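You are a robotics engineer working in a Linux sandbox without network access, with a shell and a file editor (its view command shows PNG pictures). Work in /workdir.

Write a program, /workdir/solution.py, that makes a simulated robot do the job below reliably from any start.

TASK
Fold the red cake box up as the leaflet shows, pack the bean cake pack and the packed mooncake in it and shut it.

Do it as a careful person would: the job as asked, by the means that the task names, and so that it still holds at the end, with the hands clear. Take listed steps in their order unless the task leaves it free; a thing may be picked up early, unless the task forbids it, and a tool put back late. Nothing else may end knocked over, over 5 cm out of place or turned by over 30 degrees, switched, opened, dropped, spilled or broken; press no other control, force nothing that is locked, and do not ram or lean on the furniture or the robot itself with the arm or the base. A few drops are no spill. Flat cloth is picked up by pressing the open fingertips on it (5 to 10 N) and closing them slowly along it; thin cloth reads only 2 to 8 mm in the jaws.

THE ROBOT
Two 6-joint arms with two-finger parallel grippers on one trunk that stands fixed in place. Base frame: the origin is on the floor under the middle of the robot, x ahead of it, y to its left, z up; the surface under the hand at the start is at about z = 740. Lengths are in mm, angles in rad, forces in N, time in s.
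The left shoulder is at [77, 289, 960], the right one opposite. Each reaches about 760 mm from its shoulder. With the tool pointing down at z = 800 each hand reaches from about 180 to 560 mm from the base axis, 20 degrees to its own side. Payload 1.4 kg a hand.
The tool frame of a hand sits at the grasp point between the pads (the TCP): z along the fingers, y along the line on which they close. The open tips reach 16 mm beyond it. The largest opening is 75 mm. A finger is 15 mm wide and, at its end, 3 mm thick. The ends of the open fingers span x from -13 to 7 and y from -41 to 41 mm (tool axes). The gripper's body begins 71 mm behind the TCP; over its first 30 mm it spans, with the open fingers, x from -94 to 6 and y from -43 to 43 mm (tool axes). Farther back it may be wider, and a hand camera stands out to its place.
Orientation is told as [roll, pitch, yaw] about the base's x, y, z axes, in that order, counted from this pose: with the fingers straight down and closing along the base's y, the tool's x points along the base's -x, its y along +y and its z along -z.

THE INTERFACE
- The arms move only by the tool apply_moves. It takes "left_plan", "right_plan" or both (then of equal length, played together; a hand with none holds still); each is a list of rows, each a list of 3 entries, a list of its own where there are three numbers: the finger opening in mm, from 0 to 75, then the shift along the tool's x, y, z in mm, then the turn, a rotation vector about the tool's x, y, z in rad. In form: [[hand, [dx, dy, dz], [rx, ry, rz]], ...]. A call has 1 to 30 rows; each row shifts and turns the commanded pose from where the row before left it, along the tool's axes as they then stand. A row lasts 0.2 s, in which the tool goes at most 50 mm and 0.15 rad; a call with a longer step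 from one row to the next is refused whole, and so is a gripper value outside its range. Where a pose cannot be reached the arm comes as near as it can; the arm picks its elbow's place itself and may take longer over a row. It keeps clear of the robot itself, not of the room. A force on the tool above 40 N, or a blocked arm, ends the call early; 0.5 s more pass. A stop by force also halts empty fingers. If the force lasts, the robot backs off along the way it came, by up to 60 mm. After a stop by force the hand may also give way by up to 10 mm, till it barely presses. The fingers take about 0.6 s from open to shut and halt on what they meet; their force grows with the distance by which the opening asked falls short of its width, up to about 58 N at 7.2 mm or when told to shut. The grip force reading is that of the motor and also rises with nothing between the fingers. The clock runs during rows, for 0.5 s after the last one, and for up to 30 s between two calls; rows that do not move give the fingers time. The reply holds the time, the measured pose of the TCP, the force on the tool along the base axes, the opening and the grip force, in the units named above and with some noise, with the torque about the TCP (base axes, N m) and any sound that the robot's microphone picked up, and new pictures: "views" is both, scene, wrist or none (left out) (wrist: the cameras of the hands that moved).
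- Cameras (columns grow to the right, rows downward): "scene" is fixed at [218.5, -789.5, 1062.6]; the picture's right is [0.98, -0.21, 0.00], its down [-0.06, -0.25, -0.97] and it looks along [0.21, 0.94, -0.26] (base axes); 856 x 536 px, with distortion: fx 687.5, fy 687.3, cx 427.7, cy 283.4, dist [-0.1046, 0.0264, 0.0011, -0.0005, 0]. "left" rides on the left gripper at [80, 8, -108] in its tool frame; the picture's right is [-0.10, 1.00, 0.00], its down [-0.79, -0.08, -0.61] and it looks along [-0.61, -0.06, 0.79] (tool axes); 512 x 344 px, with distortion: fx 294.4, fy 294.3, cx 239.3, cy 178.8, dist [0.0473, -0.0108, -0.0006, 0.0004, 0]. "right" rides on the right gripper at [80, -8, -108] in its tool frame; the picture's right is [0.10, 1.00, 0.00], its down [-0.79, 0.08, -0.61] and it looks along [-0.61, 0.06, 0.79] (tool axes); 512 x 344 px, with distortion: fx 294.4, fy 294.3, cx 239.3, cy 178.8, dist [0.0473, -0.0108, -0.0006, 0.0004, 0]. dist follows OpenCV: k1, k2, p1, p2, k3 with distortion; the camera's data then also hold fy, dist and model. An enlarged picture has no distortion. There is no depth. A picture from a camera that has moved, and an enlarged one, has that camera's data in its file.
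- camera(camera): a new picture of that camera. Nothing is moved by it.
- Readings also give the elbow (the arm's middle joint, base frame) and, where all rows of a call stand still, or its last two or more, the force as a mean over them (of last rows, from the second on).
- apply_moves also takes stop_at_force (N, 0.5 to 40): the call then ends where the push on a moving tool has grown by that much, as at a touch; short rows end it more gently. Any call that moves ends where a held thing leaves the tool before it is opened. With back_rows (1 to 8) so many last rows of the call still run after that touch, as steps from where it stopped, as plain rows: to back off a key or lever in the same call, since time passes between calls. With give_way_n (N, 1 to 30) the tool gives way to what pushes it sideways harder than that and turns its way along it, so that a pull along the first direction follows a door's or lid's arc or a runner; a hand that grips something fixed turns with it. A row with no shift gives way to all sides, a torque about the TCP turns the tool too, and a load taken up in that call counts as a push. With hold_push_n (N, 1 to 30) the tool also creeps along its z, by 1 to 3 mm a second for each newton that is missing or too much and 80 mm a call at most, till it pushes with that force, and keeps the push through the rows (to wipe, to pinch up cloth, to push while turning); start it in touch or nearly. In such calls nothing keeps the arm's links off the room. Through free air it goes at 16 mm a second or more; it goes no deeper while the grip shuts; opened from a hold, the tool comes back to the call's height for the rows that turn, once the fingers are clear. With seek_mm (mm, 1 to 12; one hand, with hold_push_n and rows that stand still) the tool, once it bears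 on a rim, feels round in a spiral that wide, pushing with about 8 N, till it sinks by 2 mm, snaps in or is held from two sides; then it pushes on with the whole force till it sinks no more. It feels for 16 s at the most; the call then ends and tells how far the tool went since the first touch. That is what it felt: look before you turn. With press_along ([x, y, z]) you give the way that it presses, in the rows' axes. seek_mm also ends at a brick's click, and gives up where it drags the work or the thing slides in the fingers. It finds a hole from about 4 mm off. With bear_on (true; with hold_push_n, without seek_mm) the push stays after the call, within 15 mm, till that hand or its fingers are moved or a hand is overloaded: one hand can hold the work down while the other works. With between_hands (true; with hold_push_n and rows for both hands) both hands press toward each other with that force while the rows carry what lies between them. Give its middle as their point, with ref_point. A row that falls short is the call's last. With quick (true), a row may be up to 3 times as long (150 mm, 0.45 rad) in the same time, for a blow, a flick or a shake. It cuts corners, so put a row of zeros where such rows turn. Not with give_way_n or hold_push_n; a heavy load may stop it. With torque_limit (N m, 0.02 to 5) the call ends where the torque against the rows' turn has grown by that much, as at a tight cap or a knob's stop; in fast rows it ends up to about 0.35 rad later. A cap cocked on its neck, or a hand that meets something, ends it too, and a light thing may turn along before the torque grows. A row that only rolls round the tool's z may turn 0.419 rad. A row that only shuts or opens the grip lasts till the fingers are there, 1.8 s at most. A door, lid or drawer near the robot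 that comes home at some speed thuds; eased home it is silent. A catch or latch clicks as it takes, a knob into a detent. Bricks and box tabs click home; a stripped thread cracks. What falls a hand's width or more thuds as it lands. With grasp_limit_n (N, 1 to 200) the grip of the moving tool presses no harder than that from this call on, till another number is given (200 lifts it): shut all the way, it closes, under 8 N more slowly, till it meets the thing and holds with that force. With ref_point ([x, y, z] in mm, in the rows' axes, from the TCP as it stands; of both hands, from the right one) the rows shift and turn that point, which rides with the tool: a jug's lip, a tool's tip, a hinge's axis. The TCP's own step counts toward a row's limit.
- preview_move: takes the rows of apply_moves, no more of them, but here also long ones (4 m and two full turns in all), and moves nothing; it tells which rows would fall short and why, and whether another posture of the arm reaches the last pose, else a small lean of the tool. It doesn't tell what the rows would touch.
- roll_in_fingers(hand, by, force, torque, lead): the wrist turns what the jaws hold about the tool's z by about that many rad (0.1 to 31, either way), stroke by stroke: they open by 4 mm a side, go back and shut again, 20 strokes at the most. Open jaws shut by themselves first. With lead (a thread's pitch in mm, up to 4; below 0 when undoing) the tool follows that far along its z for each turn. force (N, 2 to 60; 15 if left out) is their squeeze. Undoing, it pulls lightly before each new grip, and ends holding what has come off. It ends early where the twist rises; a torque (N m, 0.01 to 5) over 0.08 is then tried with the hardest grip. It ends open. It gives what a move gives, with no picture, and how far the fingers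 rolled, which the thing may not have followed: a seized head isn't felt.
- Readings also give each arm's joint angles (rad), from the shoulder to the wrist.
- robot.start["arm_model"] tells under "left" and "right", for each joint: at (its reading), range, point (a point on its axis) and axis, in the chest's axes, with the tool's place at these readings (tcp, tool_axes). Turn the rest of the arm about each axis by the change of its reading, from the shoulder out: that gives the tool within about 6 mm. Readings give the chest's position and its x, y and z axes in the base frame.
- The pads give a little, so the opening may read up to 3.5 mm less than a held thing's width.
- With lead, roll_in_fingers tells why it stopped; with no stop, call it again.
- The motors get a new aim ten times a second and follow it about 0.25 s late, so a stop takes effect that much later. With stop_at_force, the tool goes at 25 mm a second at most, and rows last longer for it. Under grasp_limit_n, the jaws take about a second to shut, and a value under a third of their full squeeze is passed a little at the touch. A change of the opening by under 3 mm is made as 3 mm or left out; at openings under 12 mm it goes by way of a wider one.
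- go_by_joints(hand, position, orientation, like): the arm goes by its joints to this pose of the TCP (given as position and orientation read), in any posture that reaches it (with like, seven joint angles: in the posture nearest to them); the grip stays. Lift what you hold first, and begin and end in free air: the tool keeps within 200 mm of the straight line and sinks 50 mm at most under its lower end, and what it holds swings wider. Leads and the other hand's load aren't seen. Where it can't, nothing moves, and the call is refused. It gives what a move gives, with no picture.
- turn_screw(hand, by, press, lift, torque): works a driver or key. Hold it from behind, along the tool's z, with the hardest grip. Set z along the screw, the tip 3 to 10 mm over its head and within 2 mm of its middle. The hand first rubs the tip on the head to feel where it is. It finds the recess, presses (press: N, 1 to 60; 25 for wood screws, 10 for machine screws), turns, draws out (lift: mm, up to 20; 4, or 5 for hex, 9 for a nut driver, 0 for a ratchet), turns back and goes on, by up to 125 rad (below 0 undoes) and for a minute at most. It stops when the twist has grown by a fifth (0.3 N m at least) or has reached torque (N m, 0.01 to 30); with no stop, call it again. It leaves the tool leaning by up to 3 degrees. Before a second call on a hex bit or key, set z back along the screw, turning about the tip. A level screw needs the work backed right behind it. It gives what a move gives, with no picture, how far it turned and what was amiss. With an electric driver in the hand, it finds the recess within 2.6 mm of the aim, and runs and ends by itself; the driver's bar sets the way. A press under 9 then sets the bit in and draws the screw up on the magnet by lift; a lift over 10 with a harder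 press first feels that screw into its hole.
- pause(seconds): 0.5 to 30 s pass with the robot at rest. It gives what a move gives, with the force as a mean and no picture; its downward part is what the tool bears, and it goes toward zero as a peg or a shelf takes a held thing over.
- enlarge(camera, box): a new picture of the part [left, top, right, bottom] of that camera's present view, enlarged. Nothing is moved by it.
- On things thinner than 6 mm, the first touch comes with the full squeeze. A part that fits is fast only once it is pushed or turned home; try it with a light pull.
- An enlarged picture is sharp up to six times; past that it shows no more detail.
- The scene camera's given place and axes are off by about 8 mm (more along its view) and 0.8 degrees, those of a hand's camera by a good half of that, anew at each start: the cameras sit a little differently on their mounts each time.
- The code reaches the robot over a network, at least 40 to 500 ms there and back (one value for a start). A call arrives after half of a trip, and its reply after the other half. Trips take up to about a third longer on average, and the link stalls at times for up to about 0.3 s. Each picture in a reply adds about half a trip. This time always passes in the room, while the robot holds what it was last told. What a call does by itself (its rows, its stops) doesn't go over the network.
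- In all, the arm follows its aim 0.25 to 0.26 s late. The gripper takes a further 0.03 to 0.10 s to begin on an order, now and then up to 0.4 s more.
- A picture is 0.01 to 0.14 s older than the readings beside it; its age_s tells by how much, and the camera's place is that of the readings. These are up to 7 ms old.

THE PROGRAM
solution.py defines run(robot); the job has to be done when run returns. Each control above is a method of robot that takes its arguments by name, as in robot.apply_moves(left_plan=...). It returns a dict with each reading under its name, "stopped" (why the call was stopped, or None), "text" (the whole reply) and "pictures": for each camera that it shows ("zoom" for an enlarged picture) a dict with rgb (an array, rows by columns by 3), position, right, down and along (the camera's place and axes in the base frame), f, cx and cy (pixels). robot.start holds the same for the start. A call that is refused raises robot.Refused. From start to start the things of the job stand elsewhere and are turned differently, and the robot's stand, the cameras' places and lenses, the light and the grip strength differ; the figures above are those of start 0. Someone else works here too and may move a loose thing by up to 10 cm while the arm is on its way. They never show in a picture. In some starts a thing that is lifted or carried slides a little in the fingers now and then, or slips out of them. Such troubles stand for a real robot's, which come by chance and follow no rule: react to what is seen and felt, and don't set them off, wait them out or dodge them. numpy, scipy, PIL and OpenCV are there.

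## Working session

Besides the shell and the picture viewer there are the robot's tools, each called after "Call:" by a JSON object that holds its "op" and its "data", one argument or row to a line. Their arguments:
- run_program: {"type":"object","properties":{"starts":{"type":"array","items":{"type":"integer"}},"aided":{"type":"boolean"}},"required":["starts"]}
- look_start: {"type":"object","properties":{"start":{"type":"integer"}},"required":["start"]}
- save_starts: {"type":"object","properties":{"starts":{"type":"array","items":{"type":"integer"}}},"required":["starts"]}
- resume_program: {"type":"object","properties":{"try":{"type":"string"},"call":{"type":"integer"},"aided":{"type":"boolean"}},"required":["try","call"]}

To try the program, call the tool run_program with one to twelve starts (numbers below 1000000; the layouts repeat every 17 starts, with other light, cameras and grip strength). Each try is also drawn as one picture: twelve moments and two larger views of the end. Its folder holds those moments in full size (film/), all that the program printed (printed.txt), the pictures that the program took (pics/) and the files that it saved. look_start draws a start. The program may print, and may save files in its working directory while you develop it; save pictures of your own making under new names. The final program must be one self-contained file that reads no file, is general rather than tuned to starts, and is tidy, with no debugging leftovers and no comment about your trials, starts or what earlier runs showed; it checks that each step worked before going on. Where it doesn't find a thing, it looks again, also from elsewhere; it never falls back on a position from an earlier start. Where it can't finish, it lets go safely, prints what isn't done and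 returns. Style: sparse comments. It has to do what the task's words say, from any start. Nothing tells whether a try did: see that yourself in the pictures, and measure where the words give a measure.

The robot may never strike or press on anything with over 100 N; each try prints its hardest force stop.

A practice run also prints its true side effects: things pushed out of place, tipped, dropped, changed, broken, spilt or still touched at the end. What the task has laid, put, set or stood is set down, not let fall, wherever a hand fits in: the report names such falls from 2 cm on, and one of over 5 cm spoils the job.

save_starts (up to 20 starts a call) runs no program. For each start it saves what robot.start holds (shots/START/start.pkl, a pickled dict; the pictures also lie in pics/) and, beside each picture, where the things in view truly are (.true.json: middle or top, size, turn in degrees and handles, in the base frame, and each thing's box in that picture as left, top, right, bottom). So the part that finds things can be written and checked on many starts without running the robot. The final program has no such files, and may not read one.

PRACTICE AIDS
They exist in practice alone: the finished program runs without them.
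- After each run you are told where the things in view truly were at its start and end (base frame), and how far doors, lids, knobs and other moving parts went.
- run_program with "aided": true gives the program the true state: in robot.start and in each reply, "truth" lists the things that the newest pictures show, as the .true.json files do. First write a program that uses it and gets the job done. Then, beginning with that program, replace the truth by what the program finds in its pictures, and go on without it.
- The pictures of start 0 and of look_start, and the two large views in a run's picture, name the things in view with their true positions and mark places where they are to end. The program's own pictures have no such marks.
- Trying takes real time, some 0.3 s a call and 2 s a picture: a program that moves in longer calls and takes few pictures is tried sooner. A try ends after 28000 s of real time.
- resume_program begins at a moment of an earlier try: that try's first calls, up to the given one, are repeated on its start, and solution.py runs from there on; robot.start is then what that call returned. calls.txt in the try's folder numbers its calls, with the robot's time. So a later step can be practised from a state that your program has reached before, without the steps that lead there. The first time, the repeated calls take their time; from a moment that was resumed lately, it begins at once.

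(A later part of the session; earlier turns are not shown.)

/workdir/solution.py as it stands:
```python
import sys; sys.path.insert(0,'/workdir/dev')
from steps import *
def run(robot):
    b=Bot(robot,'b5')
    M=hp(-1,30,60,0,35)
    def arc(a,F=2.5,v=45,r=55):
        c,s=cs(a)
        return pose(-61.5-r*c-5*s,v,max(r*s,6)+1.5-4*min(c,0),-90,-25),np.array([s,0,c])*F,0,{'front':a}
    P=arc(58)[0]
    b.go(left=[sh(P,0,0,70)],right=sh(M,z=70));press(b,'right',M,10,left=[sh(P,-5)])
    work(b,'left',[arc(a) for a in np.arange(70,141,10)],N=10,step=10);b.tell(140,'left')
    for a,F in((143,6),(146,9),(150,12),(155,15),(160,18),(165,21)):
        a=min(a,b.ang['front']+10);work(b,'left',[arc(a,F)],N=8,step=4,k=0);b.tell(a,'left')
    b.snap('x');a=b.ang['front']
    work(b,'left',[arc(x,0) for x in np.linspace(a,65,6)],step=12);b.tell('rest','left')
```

```bash
cd /workdir; cat dev/kin.py dev/base2.py
```

```text
import numpy as np
from scipy.optimize import lsq_linear
from scipy.spatial.transform import Rotation as Rot
R0=np.diag([-1.,1,-1])
IDX=[0,1,3,4,5,6]
def rpy2R(o): return Rot.from_euler('xyz',o).as_matrix()@R0
def R2rpy(R): return Rot.from_matrix(R@R0).as_euler('xyz')
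def rv(v): return Rot.from_rotvec(v).as_matrix()
def logR(R): return Rot.from_matrix(R).as_rotvec()
def T(R,p):
    M=np.eye(4);M[:3,:3]=R;M[:3,3]=p;return M
def rod(a,t):
    K=np.array([[0,-a[2],a[1]],[a[2],0,-a[0]],[-a[1],a[0],0]])
    return np.eye(3)+np.sin(t)*K+(1-np.cos(t))*K@K
class Kin:
    def __init__(s,start,h):
        m=start['arm_model'][h]
        C=np.array(start['chest axes']).T; c=np.array(start['chest position'])
        s.q0=np.array(m['at'])[IDX]; s.rng=np.array(m['range'])[IDX]
        s.pt=np.array(m['point'])[IDX]@C.T+c
        ax=np.array(m['axis'])[IDX]@C.T; s.ax=ax/np.linalg.norm(ax,axis=1)[:,None]
        s.T0=T(Rot.from_matrix(C@np.array(m['tool_axes']).T).as_matrix(),C@m['tcp']+c)
    def fk(s,q,jac=False):
        R=np.eye(3);p=np.zeros(3);A=[];P=[]
        for i in range(6):
            A.append(R@s.ax[i]);P.append(R@s.pt[i]+p)
            r=rod(s.ax[i],q[i]-s.q0[i])
            p=p+R@(s.pt[i]-r@s.pt[i]);R=R@r
        M=T(R,p)@s.T0
        if not jac: return M
        A=np.array(A);P=np.array(P)
        return M,np.vstack([np.cross(A,M[:3,3]-P).T,A.T]),P
    def ik(s,M,q,n=30):
        q=np.array(q,float)
        for _ in range(n):
            N,J,_p=s.fk(q,True)
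            e=np.r_[M[:3,3]-N[:3,3],200*logR(M[:3,:3]@N[:3,:3].T)]
            if np.abs(e).max()<1e-3: break
            J[3:]*=200
            d=np.linalg.solve(J.T@J+4*np.eye(6),J.T@e)
            q+=d*min(1,0.4/np.abs(d).max())
        return q,np.linalg.norm(e)
TIP=np.array([-1.,0,16])
def soft_ik(K,M,q,lo,hi):
    """fingertip to M's place; the orientation gives way where a joint would pass lo or hi"""
    q=np.clip(q,lo,hi)
    for _ in range(40):
        N,J,_p=K.fk(q,True);r=N[:3,:3]@TIP
        J=np.vstack([J[:3]+np.cross(J[3:].T,r).T,30*J[3:]])
        e=np.r_[M[:3,3]-N[:3,3]-r,30*logR(M[:3,:3]@N[:3,:3].T)]
        d=np.linalg.solve(J.T@J+np.eye(6),J.T@e)
        if (q+d<lo).any() or (q+d>hi).any(): d=lsq_linear(np.vstack([J,np.eye(6)]),np.r_[e,np.zeros(6)],(lo-q,hi-q),method='bvls').x
        d*=min(1,.3/max(np.abs(d).max(),1e-9))
        q=q+d
        if np.abs(d).max()<2e-5: break
    return q,np.linalg.norm(e[:3]),np.degrees(np.linalg.norm(e[3:])/30)
import numpy as np, pickle
from kin import *
from boxm import *
from PIL import Image
np.set_printoptions(precision=1,suppress=True,linewidth=200)
H=('left','right'); MOCK=False
KP=np.array([80,80,80,10,10,10.])
UP=np.array([5,10,8,7,8,6])*1e-3; DN=np.array([5,16,6,10,7,7])*1e-3
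TIP=np.array([-1.,0,16])
class Short(Exception): pass
def lerp(A,B,t): return T(A[:3,:3]@rv(t*logR(A[:3,:3].T@B[:3,:3])),A[:3,3]+t*(B[:3,3]-A[:3,3]))
def pose(x,y,z,yaw=0,pitch=0,roll=0):
    return T(rpy2R(np.radians([roll,pitch,yaw])),[x,y,z])
TT=T(np.eye(3),TIP); TTi=np.linalg.inv(TT)
class Bot:
    """poses are those of the fingertip, in the frame s.B"""
    def __init__(s,robot,state=None):
        s.r=robot; s.last=robot.start; s.log=[]; s.n=0; s.ang={}; s.heard=[]; s.skip=set()
        if state:
            s.__dict__.update(pickle.load(open(f'/workdir/dev/st_{state}.pkl','rb'))); return
        s.K={h:Kin(robot.start,h) for h in H}
        s.B=np.eye(4); s.off={h:np.zeros(3) for h in H}
        s.cmd={h:s.meas(h) for h in H}; s.op={h:75 for h in H}
        s.qd={h:s.q(h) for h in H}; s.lead={h:np.zeros(6) for h in H}; s.F={h:np.zeros(3) for h in H}
    def save(s,name):
        if MOCK: return
        s.last={k:v for k,v in s.last.items() if k!='pictures'}
        pickle.dump({k:v for k,v in s.__dict__.items() if k not in('r','log')},open(f'/workdir/dev/st_{name}.pkl','wb')); print('saved',name,'call',s.n)
    def meas(s,h): return T(rpy2R(s.last[h+'_orientation']),s.last[h+'_position'])
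    def tobox(s,h,M):
        M=np.linalg.inv(s.B)@M@TT; M[:3,3]+=s.off[h]; return M
    def tip(s,h): return s.tobox(h,s.meas(h))
    def want(s,h): return s.tobox(h,s.K[h].fk(s.qd[h]))
    def q(s,h): return s.K[h].ik(s.meas(h),np.array(s.last[h+'_joint angles'])[IDX])[0]
    def felt(s,h):
        q=s.q(h);qc=s.K[h].ik(s.cmd[h],q)[0];J=s.K[h].fk(q,True)[1][:3]/1000
        w=1/(KP*(UP+DN)/2)
        return s.B[:3,:3].T@np.linalg.lstsq(J.T*w[:,None],w*KP*(qc-q),rcond=None)[0]
    def run(s,paths,views=None,**kw):
        plans={};ends={}
        for h,P in paths.items():
            K=s.K[h];q=s.qd[h];A=s.cmd[h];rows=[];E=[]
            for M,F,op,An in P:
                M=M.copy();M[:3,3]-=s.off[h]
                Fw=s.B[:3,:3]@F;N,J,_=K.fk(q,True);sp=J.T@np.r_[Fw,np.cross(N[:3,:3]@TIP,Fw)]/1000/KP
                lo=K.rng[:,0]+.05-np.minimum(sp,0);hi=K.rng[:,1]-.05-np.maximum(sp,0);lo[2]+=.45
                qn,e,dev=soft_ik(K,s.B@M,q,lo,hi)
                if e>2 or dev>30: raise Short(f'{h} ik {e:.1f} {dev:.0f} {np.round(qn*100)} at {M[:3,3]}')
                if MOCK: MOCK(K,qn,op,s.B,An,h,dev)
                s.lead[h]=np.clip(s.lead[h]+3*(qn-q),-DN,UP);q=qn
                N,J,_=K.fk(q,True)
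                tau=J.T@np.r_[Fw/1000,np.cross(N[:3,:3]@TIP,Fw)/1000]
                C=K.fk(q+s.lead[h]+tau/KP)
                rows.append([float(op),(A[:3,:3].T@(C[:3,3]-A[:3,3])).tolist(),logR(A[:3,:3].T@C[:3,:3]).tolist()]);A=C;E.append(C)
            s.qd[h]=q;s.F[h]=np.array(F,float);s.op[h]=op;plans[h]=rows;ends[h]=E
        n=len(rows)
        for i in range(0,n,30):
            k=dict(kw)
            if views and i+30>=n: k['views']=views
            s.last=s.r.apply_moves(**{h+'_plan':p[i:i+30] for h,p in plans.items()},**k); s.n+=1
            for h in plans: s.cmd[h]=ends[h][min(n,i+30)-1]
            s.log.append(({h:s.cmd[h].copy() for h in H},s.last))
            s.heard+=[l for l in s.last['text'].split('\n') if 'sound' in l or 'hear' in l or 'click' in l]
            bad=[f'{k}: {v}' for k,v in s.last.items() if 'out of reach' in k]+([s.last['stopped']] if s.last['stopped'] else [])
            if bad: raise Short(bad)
        if MOCK:
            for h in H:
                M=s.K[h].fk(s.qd[h]);s.last={**s.last,h+'_position':M[:3,3].tolist(),h+'_orientation':R2rpy(M[:3,:3]).tolist()}
        return s.last
    def go(s,step=25,rstep=0.09,views=None,kw={},smooth=False,**ways):
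        """ways: hand -> list of pose | (pose,F) | (pose,F,opening)"""
        W={}
        for h,L in ways.items():
            if not isinstance(L,list): L=[L]
            cur=(s.want(h),s.F[h],s.op[h],dict(s.ang));W[h]=[cur]
            for w in L:
                w=w if isinstance(w,tuple) else (w,)
                cur=(w[0] if w[0] is not None else cur[0],np.array(w[1],float) if len(w)>1 and w[1] is not None else np.zeros(3),w[2] if len(w)>2 and w[2] is not None else cur[2],{**cur[3],**w[3]} if len(w)>3 else cur[3]);W[h].append(cur)
        m=max(len(w) for w in W.values());paths={h:[] for h in W}
        for h in W: W[h]+=[W[h][-1]]*(m-len(W[h]))
        for i in range(1,m):
            n=1
            for h in W:
                a,b=W[h][i-1],W[h][i]
                n=max(n,int(np.ceil(np.linalg.norm(a[0][:3,3]-b[0][:3,3])/step)),int(np.ceil(np.linalg.norm(logR(a[0][:3,:3].T@b[0][:3,:3]))/rstep)),int(np.ceil(np.linalg.norm(a[1]-b[1])/2)))
            for h in W:
                a,b=W[h][i-1],W[h][i]
                paths[h]+=[(lerp(a[0],b[0],t),a[1]+t*(b[1]-a[1]),a[2]+t*(b[2]-a[2]) if smooth else b[2],{k:a[3].get(k,0)+t*(v-a[3].get(k,0)) for k,v in b[3].items()}) for t in np.arange(1,n+1)/n]
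        for h in W: s.ang.update({k:v for k,v in W[h][-1][3].items() if v!=W[h][0][3].get(k)})
        return s.run(paths,views,**kw)
    def truth(s,name):
        for t in s.last.get('truth',[]):
            if t['name']==name: return t
    def frame(s):
        t=s.truth('red cake box'); s.B=T(rv([0,0,np.radians(t['yaw']+90)]),t['centre'][:2]+[740])
    def tell(s,tag,*hands):
        A={TRUTH[t['name'][13:]]:t['now'] for t in s.last.get('truth',[]) if 'now' in t}
        if not MOCK: s.ang.update(A)
        t=s.truth('red cake box')
        print(s.n,tag,*[f'{h[0]}{s.tip(h)[:3,3].round()} F{s.felt(h)}' for h in hands],t and (*[round(x) for x in t['centre'][:2]],round(t['yaw']+90),t['tilt']),' '.join(f'{k}:{round(v)}' for k,v in sorted(A.items()) if abs(v)>=2),*s.heard); s.heard=[]
    def snap(s,name,box=None,cam='scene'):
        r=s.r.enlarge(camera=cam,box=box) if box else s.r.camera(camera=cam); s.n+=1
        s.last={**s.last,**r}
        Image.fromarray(r['pictures']['zoom' if box else cam]['rgb']).save(f's_{s.n:03d}_{name}.png')
```

```bash
cd /workdir; cat dev/steps.py dev/boxm.py dev/mock.py
```

```text
from base2 import *
import base2
UPV=np.array([0,0,1.])
HAND={1:'left',-1:'right'}
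def cs(a): return np.cos(np.radians(a)),np.sin(np.radians(a))
def mp(s,u,v,z,yaw=0,pitch=0,roll=0): return pose(u,s*v,z,s*yaw,pitch,s*roll)
def mv(s,u,v,z): return np.array([u,s*v,z],float)
def sh(M,u=0,v=0,z=0): return T(np.eye(3),[u,v,z])@M
def work(b,h,L,N=12,k=.5,**kw):
    """h moves along L while the other hand holds the box down and pushes back"""
    g='left' if h=='right' else 'right';L=[w if isinstance(w,tuple) else (w,None) for w in L]
    b.go(**{h:L,g:[(None,-N*UPV-(0 if w[1] is None else k*np.array(w[1])*[1,1,0])) for w in L]},**kw)
def look(b,tag='',mock=None):
    b.last={**b.last,**b.r.camera(camera='scene')};b.n+=1
    if base2.MOCK:
        if mock is not None: b.B=T(rv([0,0,np.radians(mock[2])]),[*mock[:2],740])
    else: b.frame()
    b.tell(tag)
def hp(s,u,v,z,lean=30,yaw=-90): return mp(s,u,v,z,yaw,-lean)
def press(b,h,M,N=12,views='scene',**o):
    b.go(**{h:[sh(M,z=5),(None,-N*UPV)]},step=12,views=views,**o)
def drag(b,x,y,yaw,v=125,N=8,u=0):
    G=np.linalg.inv(b.B)@T(rv([0,0,np.radians(yaw)]),[x,y,740]);P={s:hp(s,u,v,3,25,-75) for s in HAND}
    b.go(**{HAND[s]:[(sh(P[s],z=70),None,0),sh(P[s],z=20)] for s in HAND})
    W={}
    for s in HAND:
        d=(G@P[s])[:3,3]-P[s][:3,3];f=d/np.linalg.norm(d)*N*.55-N*UPV
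        W[HAND[s]]=[P[s],(None,-N*UPV),(None,f)]+[(lerp(np.eye(4),G,t)@P[s],f) for t in(.33,.67,1)]+[(None,-N*UPV),None,sh(G@P[s],z=60)]
    b.go(**W,step=12);look(b,'dragged',(x,y,yaw))
def edge_lift(b,h,p,out,L,yaw,name,amax=50,fp=6,ft=2,lean=8,pitch=0,op=75):
    out=np.array([*out,0.]);P=np.array([*p,0.]);s=np.sign(out@[-np.sin(np.radians(yaw)),np.cos(np.radians(yaw)),0])
    O=T(np.eye(3),[0,-op/2*s,0]);Oi=np.linalg.inv(O);R=rod(np.cross(out,UPV),np.radians(-lean))@pose(0,0,0,yaw,pitch)[:3,:3]
    def at(r,z): return T(R,P+r*out+z*UPV)@O
    def now(): q=(b.tip(h)@Oi)[:3,3]-P;return np.array([q@out,q[2]])
    b.go(**{h:[(at(10,50),None,op),at(9,12)]})
    b.go(**{h:[at(8,3),(at(8,0),-3*UPV)]},step=6);z0=now()[1];print(name,'down',now(),end=' ')
    work(b,h,[(at(-3,z0),-3*UPV-3*out),(None,-3*UPV-7*out)],step=4);r0,z1=now();print('edge',now(),end=' ')
    def arc(a,d=0):
        c,sn=cs(a);return at(r0-L+(L+d)*c,z1+(L+d)*sn),-fp*(c*out+sn*UPV)+min(a/19,1)*ft*(c*UPV-sn*out),None,{name:a}
    work(b,h,[arc(a) for a in np.linspace(0,amax,int(amax/6)+2)],step=8);b.tell('lifted',h)
    work(b,h,[arc(amax,5)[0],arc(amax,18)[0],(at(r0+12,z1+(L+18)*cs(amax)[1]),None,None,{name:amax*.4})],step=10)
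def wing_lift(b):
    M=hp(-1,175,45,0,30,-55)
    b.go(left=(pose(198,110,70,0,-8),None,75),right=(sh(M,z=50),None,0));press(b,'right',M)
    edge_lift(b,'left',(198,133),(0,1),56,0,'lwing',pitch=-8,amax=55)
    b.go(right=[sh(M,z=8),sh(M,z=50)],left=(pose(198,170,70,10,-5,-30),None,0))
def lid_arc(a,r=135,v=55,F=1.2):
    c,s=cs(a);return pose(61.5+r*c,v,r*s,np.interp(a,[30,70],[18,0]),0,np.interp(a,[40,80,130,170],[-58,-45,-45,-30])),np.array([-s,0,c])*F,None,{'back':a+4}
def raise_lid(b,top=60):
    M=hp(-1,0,35,0,32)
    W=lambda v,z,r=-58:pose(198,v,z,18,0,r)
    b.go(right=[sh(M,z=50)],left=[W(160,40),W(150,15)]);press(b,'right',M,left=[W(140,6),W(135,5)]);b.tell('ready','left')
    b.ang['lwing']=50
    work(b,'left',[(W(100,5),[0,-1,0]),(W(80,8),[0,-2,0]),(W(55,14),[0,-3,0])],k=1.3,step=8);b.tell('under','left')
    b.go(left=[lid_arc(a) for a in range(10,top+1,10)],step=12);b.tell('up','left')
    b.go(left=[lid_arc(a,F=0)[:3]+({'back':max(a+4,.47*top)},) for a in np.arange(top-15,14,-15)]+[lid_arc(15,v=160)[0]]);b.ang['lwing']=25;b.tell('rest')
    b.go(right=[sh(M,z=8),sh(M,z=60)])
def slide(b,x,y,N=8):
    M=hp(-1,0,0,3,32);d=1.35*(np.linalg.inv(b.B)@[x,y,740,1])[:3];f=d/np.linalg.norm(d)*N*.55-N*UPV;E=sh(M,*d)
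    b.go(right=[sh(M,z=60),sh(M,z=20)],left=pose(110,200,110,10,0,-40))
    b.go(right=[M,(M,-N*UPV),(M,f),(E,f),(E,-N*UPV),E,sh(E,z=50)],step=12);look(b,'slid',(x,y,0))
def front_crease(b,top=60):
    M=hp(-1,-105,35,0,32);a0=b.ang['back']
    def arc(t,a,F=0,r=90,v=58):
        c,s=cs(t);c2,s2=cs(t+a)
        return pose(-61.5+123*c+r*c2,v,123*s+r*s2,np.interp(t+a,[45,90],[28,0]),0,np.interp(t+a,[50,90],[-60,-45])),np.array([-s2,0,c2])*F,None,{'back':180}
    b.go(right=[sh(M,z=50)],left=[arc(0,a0-16,v=170)[0]]);press(b,'right',M,left=[arc(0,a0-16,v=100)[0],arc(0,a0-16)[0]])
    b.go(left=[arc(0,a0-4)[:3]]+[arc(t,a0+min(t,22)-4,1)[:3] for t in range(10,top+1,10)],step=15,views='scene');b.tell('tilted','left')
    b.go(left=[arc(t,a0-4)[:3] for t in np.arange(top-10,15,-10)],step=20);b.tell('back','left')
    b.go(right=[sh(M,z=5),sh(M,z=15),sh(M,z=30),sh(M,z=70)],left=[arc(12,a0-4)[0],arc(5,a0-6)[0],arc(0,a0-16)[0],arc(0,a0-16,v=170)[0]],step=15);b.ang['front']=27
def front_wall(b,v=55):
    M=hp(-1,12,55,0,33);a0=b.ang['front']
    def arc(a,F=2.5):
        c,s=cs(a);k=np.interp(a,[70,100],[20,0]);r=np.interp(a,[70,100],[68,52]);F*=a>a0+5
        return pose(-61.5-r*c-5*s,v,max(r*s-k,6)+1.5-4*min(c,0),-90,-25),np.array([s,0,c])*F,0,{'front':max(a,a0)}
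    P=arc(a0)[0]
    b.go(left=[pose(0,190,120,-45,-15,-15),sh(P,-15,0,70)],right=sh(M,z=70));press(b,'right',M,14,left=[sh(P,-15),sh(P,-10)])
    work(b,'left',[arc(a) for a in np.arange(a0,91,10)],N=14,step=8);b.tell(90,'left')
    work(b,'left',[arc(a,3.5) for a in np.arange(100,131,10)],step=8);b.tell(130,'left')
    work(b,'left',[arc(a,5) for a in(138,145)],step=8);b.tell(145,'left')
    work(b,'left',[arc(a,0) for a in(130,110,90,78)]+[arc(66,0)[0],pose(-95,v,100,-90,-25)],step=12);b.tell('rest','left')
    b.go(right=[sh(M,z=6),sh(M,z=100)])
def back_wall(b):
    M=pose(-15,-125,0,0,0,38);a0=b.ang['back']
    def arc(a,F=1.1,v=60,r=162):
        c,s=cs(a)
        return pose(61.5+r*c,v,r*s,np.interp(a,[20,75],[35,0]),0,np.interp(a,[50,90],[-58,-45])),np.array([-s,0,c])*F,None,{'back':min(max(a+4,a0),140)}
    b.go(right=[hp(-1,0,150,110),sh(M,z=90)],left=[pose(0,190,130,-45,-15,-15),pose(100,200,130,20,0,-40)])
    b.go(right=sh(M,z=30),left=arc(a0-12,0,170));press(b,'right',M,9);b.go(left=[arc(a0-12,0,v) for v in(100,60)])
    work(b,'left',[arc(a) for a in np.arange(a0,81,10)],N=9,step=15);b.tell(80,'left')
    work(b,'left',[arc(a) for a in np.arange(90,121,10)],N=9,step=15);b.tell(120,'left')
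    work(b,'left',[arc(130),arc(138,1.5),arc(144,2)],N=9,step=15);b.tell(144,'left')
    b.go(left=[arc(a,0)[:3]+({'back':max(75,a+4)},) for a in np.arange(135,50,-10)]+[arc(55,0,170)[0]],step=20);b.tell('rest','left')
    b.go(right=[sh(M,z=6),sh(M,0,-30,100)])
def ear(b,s,f,emax=150):
    """s: +1 left, -1 right; f: +1 back, -1 front"""
    h=HAND[s];n=h[0]+('be' if f>0 else 'fe');w='back' if f>0 else 'front';a=b.ang.get(w,78)
    def arc(e,d=5,F=0,r=45,dz=0):
        p=pt({w:a,n:e},n,f*(61.5+16),s*(85+r),-d);nn=frames({w:a,n:e})[n][:3,2]
        t=np.interp(e,[60,130],[0,1]);o=(s*(60+15*t),25-5*t,-s*(30+2*t)) if f>0 else (-90*s,-35,0)
        return pose(*(p+dz*UPV),*o),nn*F,0,{n:max(e,0)}
    b.go(**{h:[arc(0,20,r=90,dz=60),arc(0,20,r=90),arc(0,18)]},views='scene')
    b.go(**{h:[arc(e,F=1.2) for e in range(0,91,15)]},step=10);b.tell(n+' 90',h)
    b.go(**{h:[arc(e,F=1.5) for e in range(105,emax,15)]+[arc(emax,F=2.5)]},step=10);b.tell(n,h)
    b.go(**{h:[arc(e) for e in range(130,69,-15)]+[arc(70,25)[0],arc(70,40,dz=70)[0]]},step=15);b.tell('rest',h)
def side_pt(s,o,be,r,d=3,u=-22):
    n=HAND[s][0];A={n+'out':o,n+'top':be/2,n+'in':be/2}
    return pt(A,n+'in',u,s*(163.1+r),-d),frames(A)[n+'in'][:3,2],A
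def side_lift(b,s):
    h=HAND[s];n=h[0]
    edge_lift(b,h,(0,s*227.5),(0,s),68,0,n+'in',amax=65,ft=2.8,pitch=-3)
def side_roll(b,s,stop=None):
    h=HAND[s];n=h[0]
    def at(o,be,r,roll,op=0,F=0,d=4):
        p,nn,A=side_pt(s,o,be,r,d);return pose(*p,0,0,-s*roll)@T(np.eye(3),[0,s*op/2,0]),nn*F,op,A
    b.go(**{h:[(mp(s,-22,260,60,0,0,-30),None,0),mp(s,-22,245,15,0,0,-50)]},views='scene')
    work(b,h,[(mp(s,-22,215,8,0,0,-50),None),at(0,45,45,50,F=1),at(15,50,45,48,F=2),at(30,52,45,45,F=2),at(45,55,45,42,F=2),at(60,55,45,38,F=2)],step=10);b.tell('60',h)
    work(b,h,[at(75,55,44,33,F=2),at(90,55,42,28,F=2.5)],step=10);b.tell('90',h)
    if stop==90: return
    work(b,h,[at(90,62,42,25,66,F=2.5),at(90,75,41,22,66,F=3.5),at(90,90,40,20,64,F=4)],step=10,smooth=True);b.tell('b90',h)
    work(b,h,[at(90,105,40,17,60,F=4,d=3),at(90,120,40,14,54,F=4,d=2)],step=8,smooth=True);b.tell('b120',h)
    W=[]
    for be,ro in((135,10),(150,6),(165,2)):
        p,nn,A=side_pt(s,90,be,42,1.5);op=(91-abs(p[1]))/cs(ro)[0];W.append((at(90,be,42,ro,op,d=1.5)[0],np.array([0,0,-4*cs(be-90)[0]]),op,A))
    work(b,h,W,step=6,smooth=True,kw=dict(grasp_limit_n=25));b.tell('b165',h)
    b.go(**{h:[(mp(s,-22,84.8,24),None,3),(None,None,3),(None,None,3)]});b.tell('pinch',h);print(b.last[h+'_opening'],b.last[h+'_finger_force'])
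import numpy as np
from kin import *
def rect(u0,u1,v0,v1): return [(u0,v0),(u1,v0),(u1,v1),(u0,v1)]
def mirror(P,su=1,sv=1): return [(u*su,v*sv) for u,v in P]
EAR=[(64.5,85),(127,85),(124.5,115),(111,140),(67.5,140),(64.5,137)]
WING=[(131,77),(243,77),(218,133),(180,133),(165,124),(150,112),(138,98),(132,86)]
TUCK=[(249.5,-72),(290,-72),(299.5,-69),(307,-62),(309.5,-52),(309.5,52),(307,62),(299.5,69),(290,72),(249.5,72)]
# name: parent, point on hinge (u,v), outward direction, outline in the flat blank
PAN={'base':(None,None,None,rect(-61.5,61.5,-88.2,88.2)),
 'front':('base',(-61.5,0),(-1,0),rect(-129.3,-61.5,-85,85)),
 'back':('base',(61.5,0),(1,0),rect(61.5,129.6,-85,85)),
 'lid':('back',(129.6,0),(1,0),rect(129.6,249.5,-77,77)),
 'tuck':('lid',(249.5,0),(1,0),TUCK)}
for _n,_s in (('l',1),('r',-1)):
    PAN[_n+'fe']=('front',(0,85*_s),(0,_s),mirror(EAR,-1,_s))
    PAN[_n+'be']=('back',(0,85*_s),(0,_s),mirror(EAR,1,_s))
    PAN[_n+'wing']=('lid',(0,77*_s),(0,_s),mirror(WING,1,_s))
    PAN[_n+'out']=('base',(0,88.2*_s),(0,_s),mirror(rect(-62.7,62.7,88.2,156.3),1,_s))
    PAN[_n+'top']=(_n+'out',(0,156.3*_s),(0,_s),mirror(rect(-60,60,156.3,163.1),1,_s))
    PAN[_n+'in']=(_n+'top',(0,163.1*_s),(0,_s),mirror([(-58.5,163.1),(58.5,163.1),(55.5,227.5),(-55.5,227.5)],1,_s))
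TRUTH={'front wall':'front','back wall':'back','lid':'lid','tuck flap':'tuck'}
for _n,_w in (('l','left'),('r','right')):
    TRUTH.update({_w+' front ear':_n+'fe',_w+' back ear':_n+'be',_w+' lid wing':_n+'wing',_w+' outer wall':_n+'out',_w+' wall top':_n+'top',_w+' inner wall':_n+'in'})
def frames(A):
    """flat-blank coordinates (mid plane z=0) -> box frame"""
    F={'base':T(np.eye(3),[0,0,1.5])}
    for n,(par,p,d,_) in PAN.items():
        if par:
            R=rod(np.array([d[1],-d[0],0.]),np.radians(A.get(n,0)));p=np.array([*p,0.])
            F[n]=F[par]@T(R,p-R@p)
    return F
def pt(A,n,u,v,w=0): return (frames(A)[n]@[u,v,w,1])[:3]
def sdist(P,poly):
    poly=np.array(poly,float);a=poly;b=np.roll(poly,-1,0);e=b-a
    d=P[:,None,:2]-a;t=np.clip((d*e).sum(2)/(e*e).sum(1),0,1);r=np.linalg.norm(d-t[...,None]*e,axis=2).min(1)
    c=e[:,0]*d[...,1]-e[:,1]*d[...,0];ins=(c>=0).all(1)|(c<=0).all(1)
    return np.hypot(np.where(ins,0,r),P[:,2])-1.5
def hand(op):
    """tool-frame points: part -> (points, radius)"""
    f=[]
    for h in np.arange(0,76,4):
        t=3+.2*h if h<20 else 7+(h-20)*.35; x0=-7-.37*h if h<16 else -13-(h-16)*1.3
        for x in np.linspace(x0,6,int((6-x0)/5)+2):
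            for y in (0,t/2,t):
                f+=[(x,s*(op/2+y),16-h) for s in (1,-1)]
    f=np.array(f);g=np.mgrid[-94:7:6.25,-43:44:7.16,-101:-70:7.5].reshape(3,-1).T
    return dict(tip=(f[f[:,2]>-5],0),fing=(f[f[:,2]<=-5],0),body=(g,0),cam=(np.array([[80.,0,-108]]),20),stick=(np.linspace([6,0,-100],[75,0,-115],10),7),
       j6=(np.linspace([-44,0,-110],[-44,0,-240],14),32))
def clear(K,q,op,B,A):
    M,J,P=K.fk(q,True);M=np.linalg.inv(B)@M;H={k:(p@M[:3,:3].T+M[:3,3],r) for k,(p,r) in hand(op).items()}
    Bi=np.linalg.inv(B);w=(M@[-44,0,-166,1])[:3];ax=Bi[:3,:3]@J[3:,4];ax=ax*np.sign(ax@(w-(Bi@[*P[0],1])[:3]))
    H['j5']=(np.linspace(w,w+60*ax,6),32);F=frames(A);o={}
    for k,(p,r) in H.items():
        o[k,'table']=p[:,2].min()-r
        for n,f in F.items(): o[k,n]=sdist((p-f[:3,3])@f[:3,:3],PAN[n][3]).min()-r
    return o
"""python3 dev/mock.py START [state]: kinematic dry run of solution.py with a crude body / hand-hand check"""
import sys,os,pickle,json,glob,runpy,traceback; sys.path.insert(0,'/workdir/dev')
from kin import *
import base2
def handpts(op):
    P=[((80,0,-108),25),((45,0,-95),10)]
    for y in (-1,1):
        for x in (0,-44,-88): P+=[((x,y*37,-77),7),((x,y*37,-96),7)]
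        P+=[((0,y*(op/2+2),14),3),((0,y*(op/2+6),-25),8),((-40,y*(op/2+6),-25),8)]
    P+=[((-44,0,-130),32),((-44,0,-180),32)]
    return np.array([p for p,r in P],float),np.array([r for p,r in P],float)
def parts(K,q,op):
    M,J,P=K.fk(q,True);A=J[3:].T
    tp=lambda L:np.array(L,float)@M[:3,:3].T+M[:3,3]
    seg=lambda a,b,n=6:a+np.linspace(0,1,n)[:,None]*(b-a)
    w=tp([[-44,0,-166]])[0]
    return dict(cam=(tp([[80,0,-108]]),25),stick=(tp([[55,0,-98],[30,0,-92]]),12),body=(tp([[x,y,z] for x in(0,-44,-88) for y in(-37,0,37) for z in(-77,-96)]),15),
      fing=(tp([[x,y*op/2,z] for x,z in((0,14),(0,-25),(-40,-25)) for y in(-1,1)]),10),j6=(seg(tp([[-44,0,-110]])[0],w,4),36),
      j5=(seg(w,w+A[4]*np.sign(A[4]@(w-P[0]))*60,4),45),j4=(seg(w,P[3],4),42),fore=(seg(P[3],P[2],12),46))
WARN={}
class Mock:
    class Refused(Exception): pass
    def __init__(s,n,state):
        s.start=pickle.load(open(f'/workdir/shots/{n}/start.pkl','rb'));s.K={h:Kin(s.start,h) for h in base2.H}
        tr={}
        for f in glob.glob(f'/workdir/shots/{n}/pics/*.true.json'):
            j=json.load(open(f))
            for t in (j if isinstance(j,list) else j.get('things',j)): tr[t['name']]=t
        s.start['truth']=list(tr.values());s.L=dict(s.start)
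        s.cmd={h:T(rpy2R(s.L[h+'_orientation']),s.L[h+'_position']) for h in base2.H}
        if state:
            d=pickle.load(open(f'/workdir/dev/st_{state}.pkl','rb'));s.L={**s.L,**d['last']};s.cmd=d['cmd'];s.start=s.L
        s.op={h:s.L[h+'_opening'] for h in base2.H};s.n=0;s.t=0;s.q={h:np.array(s.L[h+'_joint angles'])[IDX] for h in base2.H}
    def apply_moves(s,left_plan=None,right_plan=None,**kw):
        s.n+=1;warn={}
        for i in range(len(left_plan or right_plan)):
            s.t+=.2
            for h,p in (('left',left_plan),('right',right_plan)):
                if p:
                    assert np.linalg.norm(p[i][1])<=50 and np.linalg.norm(p[i][2])<=.15,('row too long',h,p[i])
                    s.cmd[h]=s.cmd[h]@T(rv(p[i][2]),p[i][1]);s.op[h]=p[i][0]
            W={}
            for h in base2.H:
                P,r=handpts(s.op[h]);P=P@s.cmd[h][:3,:3].T+s.cmd[h][:3,3];W[h]=P,r
                d=(np.hypot(np.maximum(P[:,0]-166,0),np.maximum(P[:,2]-835,0))-r).min()
                if d<3: warn[h+' body']=min(d,warn.get(h+' body',9))
            for h in base2.H: s.q[h]=s.K[h].ik(s.cmd[h],s.q[h],6)[0]
            a,b=[parts(s.K[h],s.q[h],s.op[h]) for h in base2.H]
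            d,m,n=min((np.linalg.norm(a[m][0][:,None]-b[n][0],axis=2).min()-a[m][1]-b[n][1],m,n) for m in a for n in b)
            if d<5: warn[m+'-'+n]=min(d,warn.get(m+'-'+n,99))
        s.L=dict(s.L,stopped=None,text='');s.t+=.5
        for h in base2.H:
            q,e=s.K[h].ik(s.cmd[h],np.array(s.L[h+'_joint angles'])[IDX]);j=np.zeros(7);j[IDX]=q
            if e>1: warn[h+' cmd reach']=e
            s.L.update({h+'_position':s.cmd[h][:3,3].tolist(),h+'_orientation':R2rpy(s.cmd[h][:3,:3]).tolist(),h+'_joint angles':j.tolist(),h+'_opening':s.op[h]})
        key=where()
        for k,v in warn.items(): WARN[key,k]=min(WARN.get((key,k),999),round(v))
        return s.L
    def pause(s,seconds): return s.L
    def camera(s,camera): return dict(s.L,pictures={camera:{'rgb':np.zeros((9,9,3),np.uint8)}})
    def enlarge(s,camera,box): return {'pictures':{'zoom':{'rgb':np.zeros((9,9,3),np.uint8)}}}
def where(): return ' '.join(f'{f.name[:6]}:{f.lineno}' for f in traceback.extract_stack() if 'solution' in f.filename or 'steps' in f.filename)
def check(K,q,op,B,A,h,dev=0):
    if dev>3: k=(where(),f'{h[0]} lean');WARN[k]=max(WARN.get(k,0),round(dev))
    for (a,n),d in base2.clear(K,q,op,B,A).items():
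        if d<(-2.5 if a=='tip' else 1 if a=='fing' else 6): k=(where(),f'{h[0]} {a}-{n}');WARN[k]=min(WARN.get(k,99),round(d))
os.makedirs('/tmp/mock',exist_ok=True);os.chdir('/tmp/mock');base2.MOCK=check
m=Mock(int(sys.argv[1]),sys.argv[2] if len(sys.argv)>2 else None)
sys.stdout=open('/tmp/mock/out.txt','w')
try: runpy.run_path('/workdir/solution.py')['run'](m)
except Exception as e: print('FAIL',[f'{os.path.basename(f.filename)}:{f.lineno}' for f in traceback.extract_tb(e.__traceback__)[3:]],repr(e),file=sys.stderr)
G={}
for (w,k),v in WARN.items(): G.setdefault(w,[]).append(f'{k} {v}')
for w,L in G.items(): print('!!',w,'|',', '.join(L),file=sys.stderr)
print('calls',m.n,'time',round(m.t),file=sys.stderr)
```

View /workdir/start0/pics/000_scene.png

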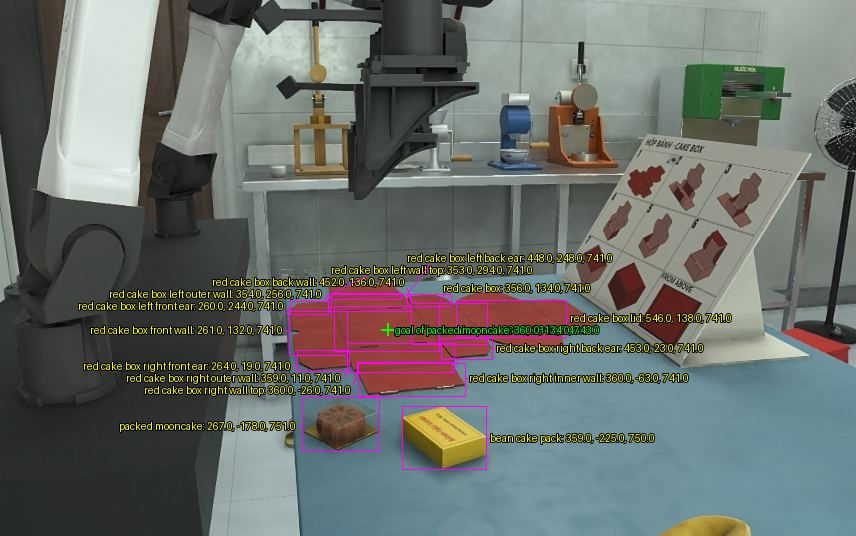

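```bash
cd /workdir; ls runs | tail -5; ls runs/048*; cat runs/048*/printed.txt; ls shots/1 shots/1/pics; python3 -c "
import json,glob
for f in glob.glob('shots/1/pics/*.true.json'):
    j=json.load(open(f))
    print(f)
    for t in (j if isinstance(j,list) else j.get('things',j)): print('  ',t)
"; ls pics | head
```

```text
044_start1
045_start1
046_start1
047_start1
048_start1
calls.txt
film
film.png
pics
printed.txt
s_046_x.png
solution.py
39 140 l[-21.  43.  41.] F[ 1.7  0.4 -0.1] (387, 118, -6, 0) back:23 front:136 lfe:-3 rfe:-3
40 143 l[-18.  44.  38.] F[ 3.8  0.4 -3.6] (387, 118, -6, 0) back:23 front:139 lfe:-9 rfe:-9
41 146 l[-15.  44.  36.] F[ 5.2  0.4 -5.9] (387, 118, -6, 0) back:23 front:142 lfe:-15 rfe:-15
42 150 l[-13.  44.  33.] F[  6.5   0.3 -10.2] (388, 118, -6, 0) back:23 front:146 lfe:-24 rfe:-24
43 155 l[-11.  44.  30.] F[  6.8   0.6 -12.6] (388, 118, -6, 0) back:23 front:150 lfe:-36 rfe:-36
44 159.5 l[-7. 44. 21.] F[  6.    1.3 -13.3] (388, 118, -6, 0) back:23 front:160 lfe:-73 rfe:-73
45 165 l[-7. 45. 19.] F[  5.8   0.8 -19.4] (388, 118, -6, 0) back:23 front:162 lfe:-78 rfe:-78
47 rest l[-90.  43.  52.] F[ 0.6  0.3 -1.9] (388, 118, -6, 0) back:23 front:93 lfe:-40 lid:-8 rfe:-40
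shots/1:
pics
start.pkl

shots/1/pics:
000_left.json
000_left.png
000_left.true.json
000_right.json
000_right.png
000_right.true.json
000_scene.json
000_scene.png
000_scene.true.json
shots/1/pics/000_scene.true.json
   {'name': 'red cake box', 'centre': [379.0, 122.0, 741.0], 'size': [176.0, 123.0, 3.0], 'yaw': -80.0, 'tilt': 0, 'foot_top_z': [740.0, 743.0], 'box': [396, 350, 526, 419]}
   {'name': 'bean cake pack', 'centre': [292.0, -196.0, 750.0], 'size': [75.0, 48.0, 20.0], 'yaw': 46.0, 'tilt': 0, 'foot_top_z': [740.0, 760.0], 'box': [561, 301, 619, 326]}
   {'name': 'red cake box inside', 'top': [383.0, 123.0, 743.0], 'size': [132.0, 96.0], 'yaw': -80.0}
   {'name': 'packed mooncake', 'centre': [425.0, -250.0, 751.0], 'size': [55.0, 55.0, 22.0], 'yaw': -151.0, 'tilt': 0, 'foot_top_z': [740.0, 762.0], 'box': [501, 284, 538, 305]}
   {'name': 'red cake box left outer wall', 'centre': [359.0, 243.0, 741.0], 'moves': 'turns', 'axis': [0.99, 0.17, 0.0], 'pivot': [365.0, 209.0, 741.0], 'now': 0.0, 'shut_open': [90.0, 0.0], 'box': [376, 404, 508, 449]}
   {'name': 'red cake box front wall', 'centre': [286.0, 106.0, 741.0], 'moves': 'turns', 'axis': [-0.17, 0.99, 0.0], 'pivot': [319.0, 112.0, 741.0], 'now': 0.0, 'shut_open': [90.0, 0.0], 'box': [507, 360, 578, 425]}
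   {'name': 'red cake box left front ear', 'centre': [268.0, 217.0, 741.0], 'handles': [[268.0, 239.0, 741.0]], 'moves': 'turns', 'axis': [0.99, 0.17, 0.0], 'pivot': [270.0, 189.0, 741.0], 'now': -0.0, 'shut_open': [90.0, 0.0], 'box': [504, 416, 570, 449]}
   {'name': 'red cake box left wall top', 'centre': [353.0, 280.0, 741.0], 'moves': 'turns', 'axis': [0.99, 0.17, 0.0], 'pivot': [353.0, 276.0, 741.0], 'now': 0.0, 'shut_open': [90.0, 0.0], 'box': [378, 431, 495, 450]}
   {'name': 'red cake box back wall', 'centre': [474.0, 138.0, 741.0], 'moves': 'turns', 'axis': [0.17, -0.99, 0.0], 'pivot': [440.0, 132.0, 741.0], 'now': -0.0, 'shut_open': [90.0, 0.0], 'box': [340, 346, 434, 404]}
   {'name': 'red cake box left back ear', 'centre': [453.0, 249.0, 741.0], 'handles': [[446.0, 270.0, 741.0]], 'moves': 'turns', 'axis': [0.99, 0.17, 0.0], 'pivot': [460.0, 222.0, 741.0], 'now': 0.0, 'shut_open': [90.0, 0.0], 'box': [333, 396, 394, 426]}
   {'name': 'red cake box left inner wall', 'centre': [347.0, 316.0, 741.0], 'handles': [[342.0, 341.0, 741.0]], 'moves': 'turns', 'axis': [0.99, 0.17, 0.0], 'pivot': [352.0, 283.0, 741.0], 'now': 0.0, 'shut_open': [90.0, 0.0], 'box': [358, 434, 494, 487]}
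   {'name': 'red cake box right outer wall', 'centre': [400.0, 1.0, 741.0], 'moves': 'turns', 'axis': [-0.99, -0.17, 0.0], 'pivot': [394.0, 35.0, 741.0], 'now': 0.0, 'shut_open': [90.0, 0.0], 'box': [435, 335, 533, 360]}
   {'name': 'red cake box right front ear', 'centre': [305.0, -5.0, 741.0], 'handles': [[313.0, -26.0, 741.0]], 'moves': 'turns', 'axis': [-0.99, -0.17, 0.0], 'pivot': [299.0, 22.0, 741.0], 'now': -0.0, 'shut_open': [90.0, 0.0], 'box': [528, 346, 576, 365]}
   {'name': 'red cake box right back ear', 'centre': [491.0, 27.0, 741.0], 'handles': [[491.0, 5.0, 741.0]], 'moves': 'turns', 'axis': [-0.99, -0.17, 0.0], 'pivot': [489.0, 54.0, 741.0], 'now': 0.0, 'shut_open': [90.0, 0.0], 'box': [388, 334, 441, 351]}
   {'name': 'red cake box right wall top', 'centre': [406.0, -36.0, 741.0], 'moves': 'turns', 'axis': [-0.99, -0.17, 0.0], 'pivot': [406.0, -32.0, 741.0], 'now': 0.0, 'shut_open': [90.0, 0.0], 'box': [448, 334, 529, 342]}
   {'name': 'red cake box left lid wing', 'centre': [550.0, 255.0, 741.0], 'handles': [[558.0, 282.0, 741.0]], 'moves': 'turns', 'axis': [0.99, 0.17, 0.0], 'pivot': [552.0, 229.0, 741.0], 'now': 0.0, 'shut_open': [90.0, 0.0], 'box': [246, 382, 341, 411]}
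shots/1/pics/000_right.true.json
   {'name': 'red cake box', 'centre': [379.0, 122.0, 741.0], 'size': [176.0, 123.0, 3.0], 'yaw': -80.0, 'tilt': 0, 'foot_top_z': [740.0, 743.0]}
   {'name': 'bean cake pack', 'centre': [292.0, -196.0, 750.0], 'size': [75.0, 48.0, 20.0], 'yaw': 46.0, 'tilt': 0, 'foot_top_z': [740.0, 760.0], 'box': [409, 85, 479, 158]}
   {'name': 'red cake box inside', 'top': [383.0, 123.0, 743.0], 'size': [132.0, 96.0], 'yaw': -80.0}
   {'name': 'packed mooncake', 'centre': [425.0, -250.0, 751.0], 'size': [55.0, 55.0, 22.0], 'yaw': -151.0, 'tilt': 0, 'foot_top_z': [740.0, 762.0], 'box': [336, 179, 383, 221]}
   {'name': 'red cake box left outer wall', 'centre': [359.0, 243.0, 741.0], 'moves': 'turns', 'axis': [0.99, 0.17, 0.0], 'pivot': [365.0, 209.0, 741.0], 'now': 0.0, 'shut_open': [90.0, 0.0]}
   {'name': 'red cake box front wall', 'centre': [286.0, 106.0, 741.0], 'moves': 'turns', 'axis': [-0.17, 0.99, 0.0], 'pivot': [319.0, 112.0, 741.0], 'now': 0.0, 'shut_open': [90.0, 0.0]}
   {'name': 'red cake box left front ear', 'centre': [268.0, 217.0, 741.0], 'handles': [[268.0, 239.0, 741.0]], 'moves': 'turns', 'axis': [0.99, 0.17, 0.0], 'pivot': [270.0, 189.0, 741.0], 'now': -0.0, 'shut_open': [90.0, 0.0]}
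   {'name': 'red cake box left wall top', 'centre': [353.0, 280.0, 741.0], 'moves': 'turns', 'axis': [0.99, 0.17, 0.0], 'pivot': [353.0, 276.0, 741.0], 'now': 0.0, 'shut_open': [90.0, 0.0]}
   {'name': 'red cake box back wall', 'centre': [474.0, 138.0, 741.0], 'moves': 'turns', 'axis': [0.17, -0.99, 0.0], 'pivot': [440.0, 132.0, 741.0], 'now': -0.0, 'shut_open': [90.0, 0.0], 'box': [507, 252, 515, 260]}
   {'name': 'red cake box left back ear', 'centre': [453.0, 249.0, 741.0], 'handles': [[446.0, 270.0, 741.0]], 'moves': 'turns', 'axis': [0.99, 0.17, 0.0], 'pivot': [460.0, 222.0, 741.0], 'now': 0.0, 'shut_open': [90.0, 0.0]}
   {'name': 'red cake box left inner wall', 'centre': [347.0, 316.0, 741.0], 'handles': [[342.0, 341.0, 741.0]], 'moves': 'turns', 'axis': [0.99, 0.17, 0.0], 'pivot': [352.0, 283.0, 741.0], 'now': 0.0, 'shut_open': [90.0, 0.0]}
   {'name': 'red cake box right outer wall', 'centre': [400.0, 1.0, 741.0], 'moves': 'turns', 'axis': [-0.99, -0.17, 0.0], 'pivot': [394.0, 35.0, 741.0], 'now': 0.0, 'shut_open': [90.0, 0.0], 'box': [482, 186, 515, 234]}
   {'name': 'red cake box right front ear', 'centre': [305.0, -5.0, 741.0], 'handles': [[313.0, -26.0, 741.0]], 'moves': 'turns', 'axis': [-0.99, -0.17, 0.0], 'pivot': [299.0, 22.0, 741.0], 'now': -0.0, 'shut_open': [90.0, 0.0]}
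   {'name': 'red cake box right back ear', 'centre': [491.0, 27.0, 741.0], 'handles': [[491.0, 5.0, 741.0]], 'moves': 'turns', 'axis': [-0.99, -0.17, 0.0], 'pivot': [489.0, 54.0, 741.0], 'now': 0.0, 'shut_open': [90.0, 0.0], 'box': [477, 233, 515, 259]}
   {'name': 'red cake box right wall top', 'centre': [406.0, -36.0, 741.0], 'moves': 'turns', 'axis': [-0.99, -0.17, 0.0], 'pivot': [406.0, -32.0, 741.0], 'now': 0.0, 'shut_open': [90.0, 0.0], 'box': [480, 179, 515, 232]}
   {'name': 'red cake box left lid wing', 'centre': [550.0, 255.0, 741.0], 'handles': [[558.0, 282.0, 741.0]], 'moves': 'turns', 'axis': [0.99, 0.17, 0.0], 'pivot': [552.0, 229.0, 741.0], 'now': 0.0, 'shut_open': [90.0, 0.0]}
shots/1/pics/000_left.true.json
   {'name': 'red cake box', 'centre': [379.0, 122.0, 741.0], 'size': [176.0, 123.0, 3.0], 'yaw': -80.0, 'tilt': 0, 'foot_top_z': [740.0, 743.0], 'box': [94, -6, 294, 139]}
   {'name': 'bean cake pack', 'centre': [292.0, -196.0, 750.0], 'size': [75.0, 48.0, 20.0], 'yaw': 46.0, 'tilt': 0, 'foot_top_z': [740.0, 760.0]}
   {'name': 'red cake box inside', 'top': [383.0, 123.0, 743.0], 'size': [132.0, 96.0], 'yaw': -80.0}
   {'name': 'packed mooncake', 'centre': [425.0, -250.0, 751.0], 'size': [55.0, 55.0, 22.0], 'yaw': -151.0, 'tilt': 0, 'foot_top_z': [740.0, 762.0]}
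   {'name': 'red cake box left outer wall', 'centre': [359.0, 243.0, 741.0], 'moves': 'turns', 'axis': [0.99, 0.17, 0.0], 'pivot': [365.0, 209.0, 741.0], 'now': 0.0, 'shut_open': [90.0, 0.0], 'box': [274, -5, 358, 104]}
   {'name': 'red cake box front wall', 'centre': [286.0, 106.0, 741.0], 'moves': 'turns', 'axis': [-0.17, 0.99, 0.0], 'pivot': [319.0, 112.0, 741.0], 'now': 0.0, 'shut_open': [90.0, 0.0], 'box': [77, -6, 213, 35]}
   {'name': 'red cake box left front ear', 'centre': [268.0, 217.0, 741.0], 'handles': [[268.0, 239.0, 741.0]], 'moves': 'turns', 'axis': [0.99, 0.17, 0.0], 'pivot': [270.0, 189.0, 741.0], 'now': -0.0, 'shut_open': [90.0, 0.0]}
   {'name': 'red cake box left wall top', 'centre': [353.0, 280.0, 741.0], 'moves': 'turns', 'axis': [0.99, 0.17, 0.0], 'pivot': [353.0, 276.0, 741.0], 'now': 0.0, 'shut_open': [90.0, 0.0], 'box': [352, -6, 363, 86]}
   {'name': 'red cake box back wall', 'centre': [474.0, 138.0, 741.0], 'moves': 'turns', 'axis': [0.17, -0.99, 0.0], 'pivot': [440.0, 132.0, 741.0], 'now': -0.0, 'shut_open': [90.0, 0.0], 'box': [155, 104, 300, 178]}
   {'name': 'red cake box left back ear', 'centre': [453.0, 249.0, 741.0], 'handles': [[446.0, 270.0, 741.0]], 'moves': 'turns', 'axis': [0.99, 0.17, 0.0], 'pivot': [460.0, 222.0, 741.0], 'now': 0.0, 'shut_open': [90.0, 0.0], 'box': [290, 95, 345, 151]}
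   {'name': 'red cake box left inner wall', 'centre': [347.0, 316.0, 741.0], 'handles': [[342.0, 341.0, 741.0]], 'moves': 'turns', 'axis': [0.99, 0.17, 0.0], 'pivot': [352.0, 283.0, 741.0], 'now': 0.0, 'shut_open': [90.0, 0.0], 'box': [360, -7, 442, 84]}
   {'name': 'red cake box right outer wall', 'centre': [400.0, 1.0, 741.0], 'moves': 'turns', 'axis': [-0.99, -0.17, 0.0], 'pivot': [394.0, 35.0, 741.0], 'now': 0.0, 'shut_open': [90.0, 0.0], 'box': [36, 33, 153, 150]}
   {'name': 'red cake box right front ear', 'centre': [305.0, -5.0, 741.0], 'handles': [[313.0, -26.0, 741.0]], 'moves': 'turns', 'axis': [-0.99, -0.17, 0.0], 'pivot': [299.0, 22.0, 741.0], 'now': -0.0, 'shut_open': [90.0, 0.0], 'box': [11, -8, 97, 45]}
   {'name': 'red cake box right back ear', 'centre': [491.0, 27.0, 741.0], 'handles': [[491.0, 5.0, 741.0]], 'moves': 'turns', 'axis': [-0.99, -0.17, 0.0], 'pivot': [489.0, 54.0, 741.0], 'now': 0.0, 'shut_open': [90.0, 0.0], 'box': [118, 139, 177, 178]}
   {'name': 'red cake box right wall top', 'centre': [406.0, -36.0, 741.0], 'moves': 'turns', 'axis': [-0.99, -0.17, 0.0], 'pivot': [406.0, -32.0, 741.0], 'now': 0.0, 'shut_open': [90.0, 0.0], 'box': [34, 56, 104, 148]}
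   {'name': 'red cake box left lid wing', 'centre': [550.0, 255.0, 741.0], 'handles': [[558.0, 282.0, 741.0]], 'moves': 'turns', 'axis': [0.99, 0.17, 0.0], 'pivot': [552.0, 229.0, 741.0], 'now': 0.0, 'shut_open': [90.0, 0.0], 'box': [293, 154, 319, 212]}
```

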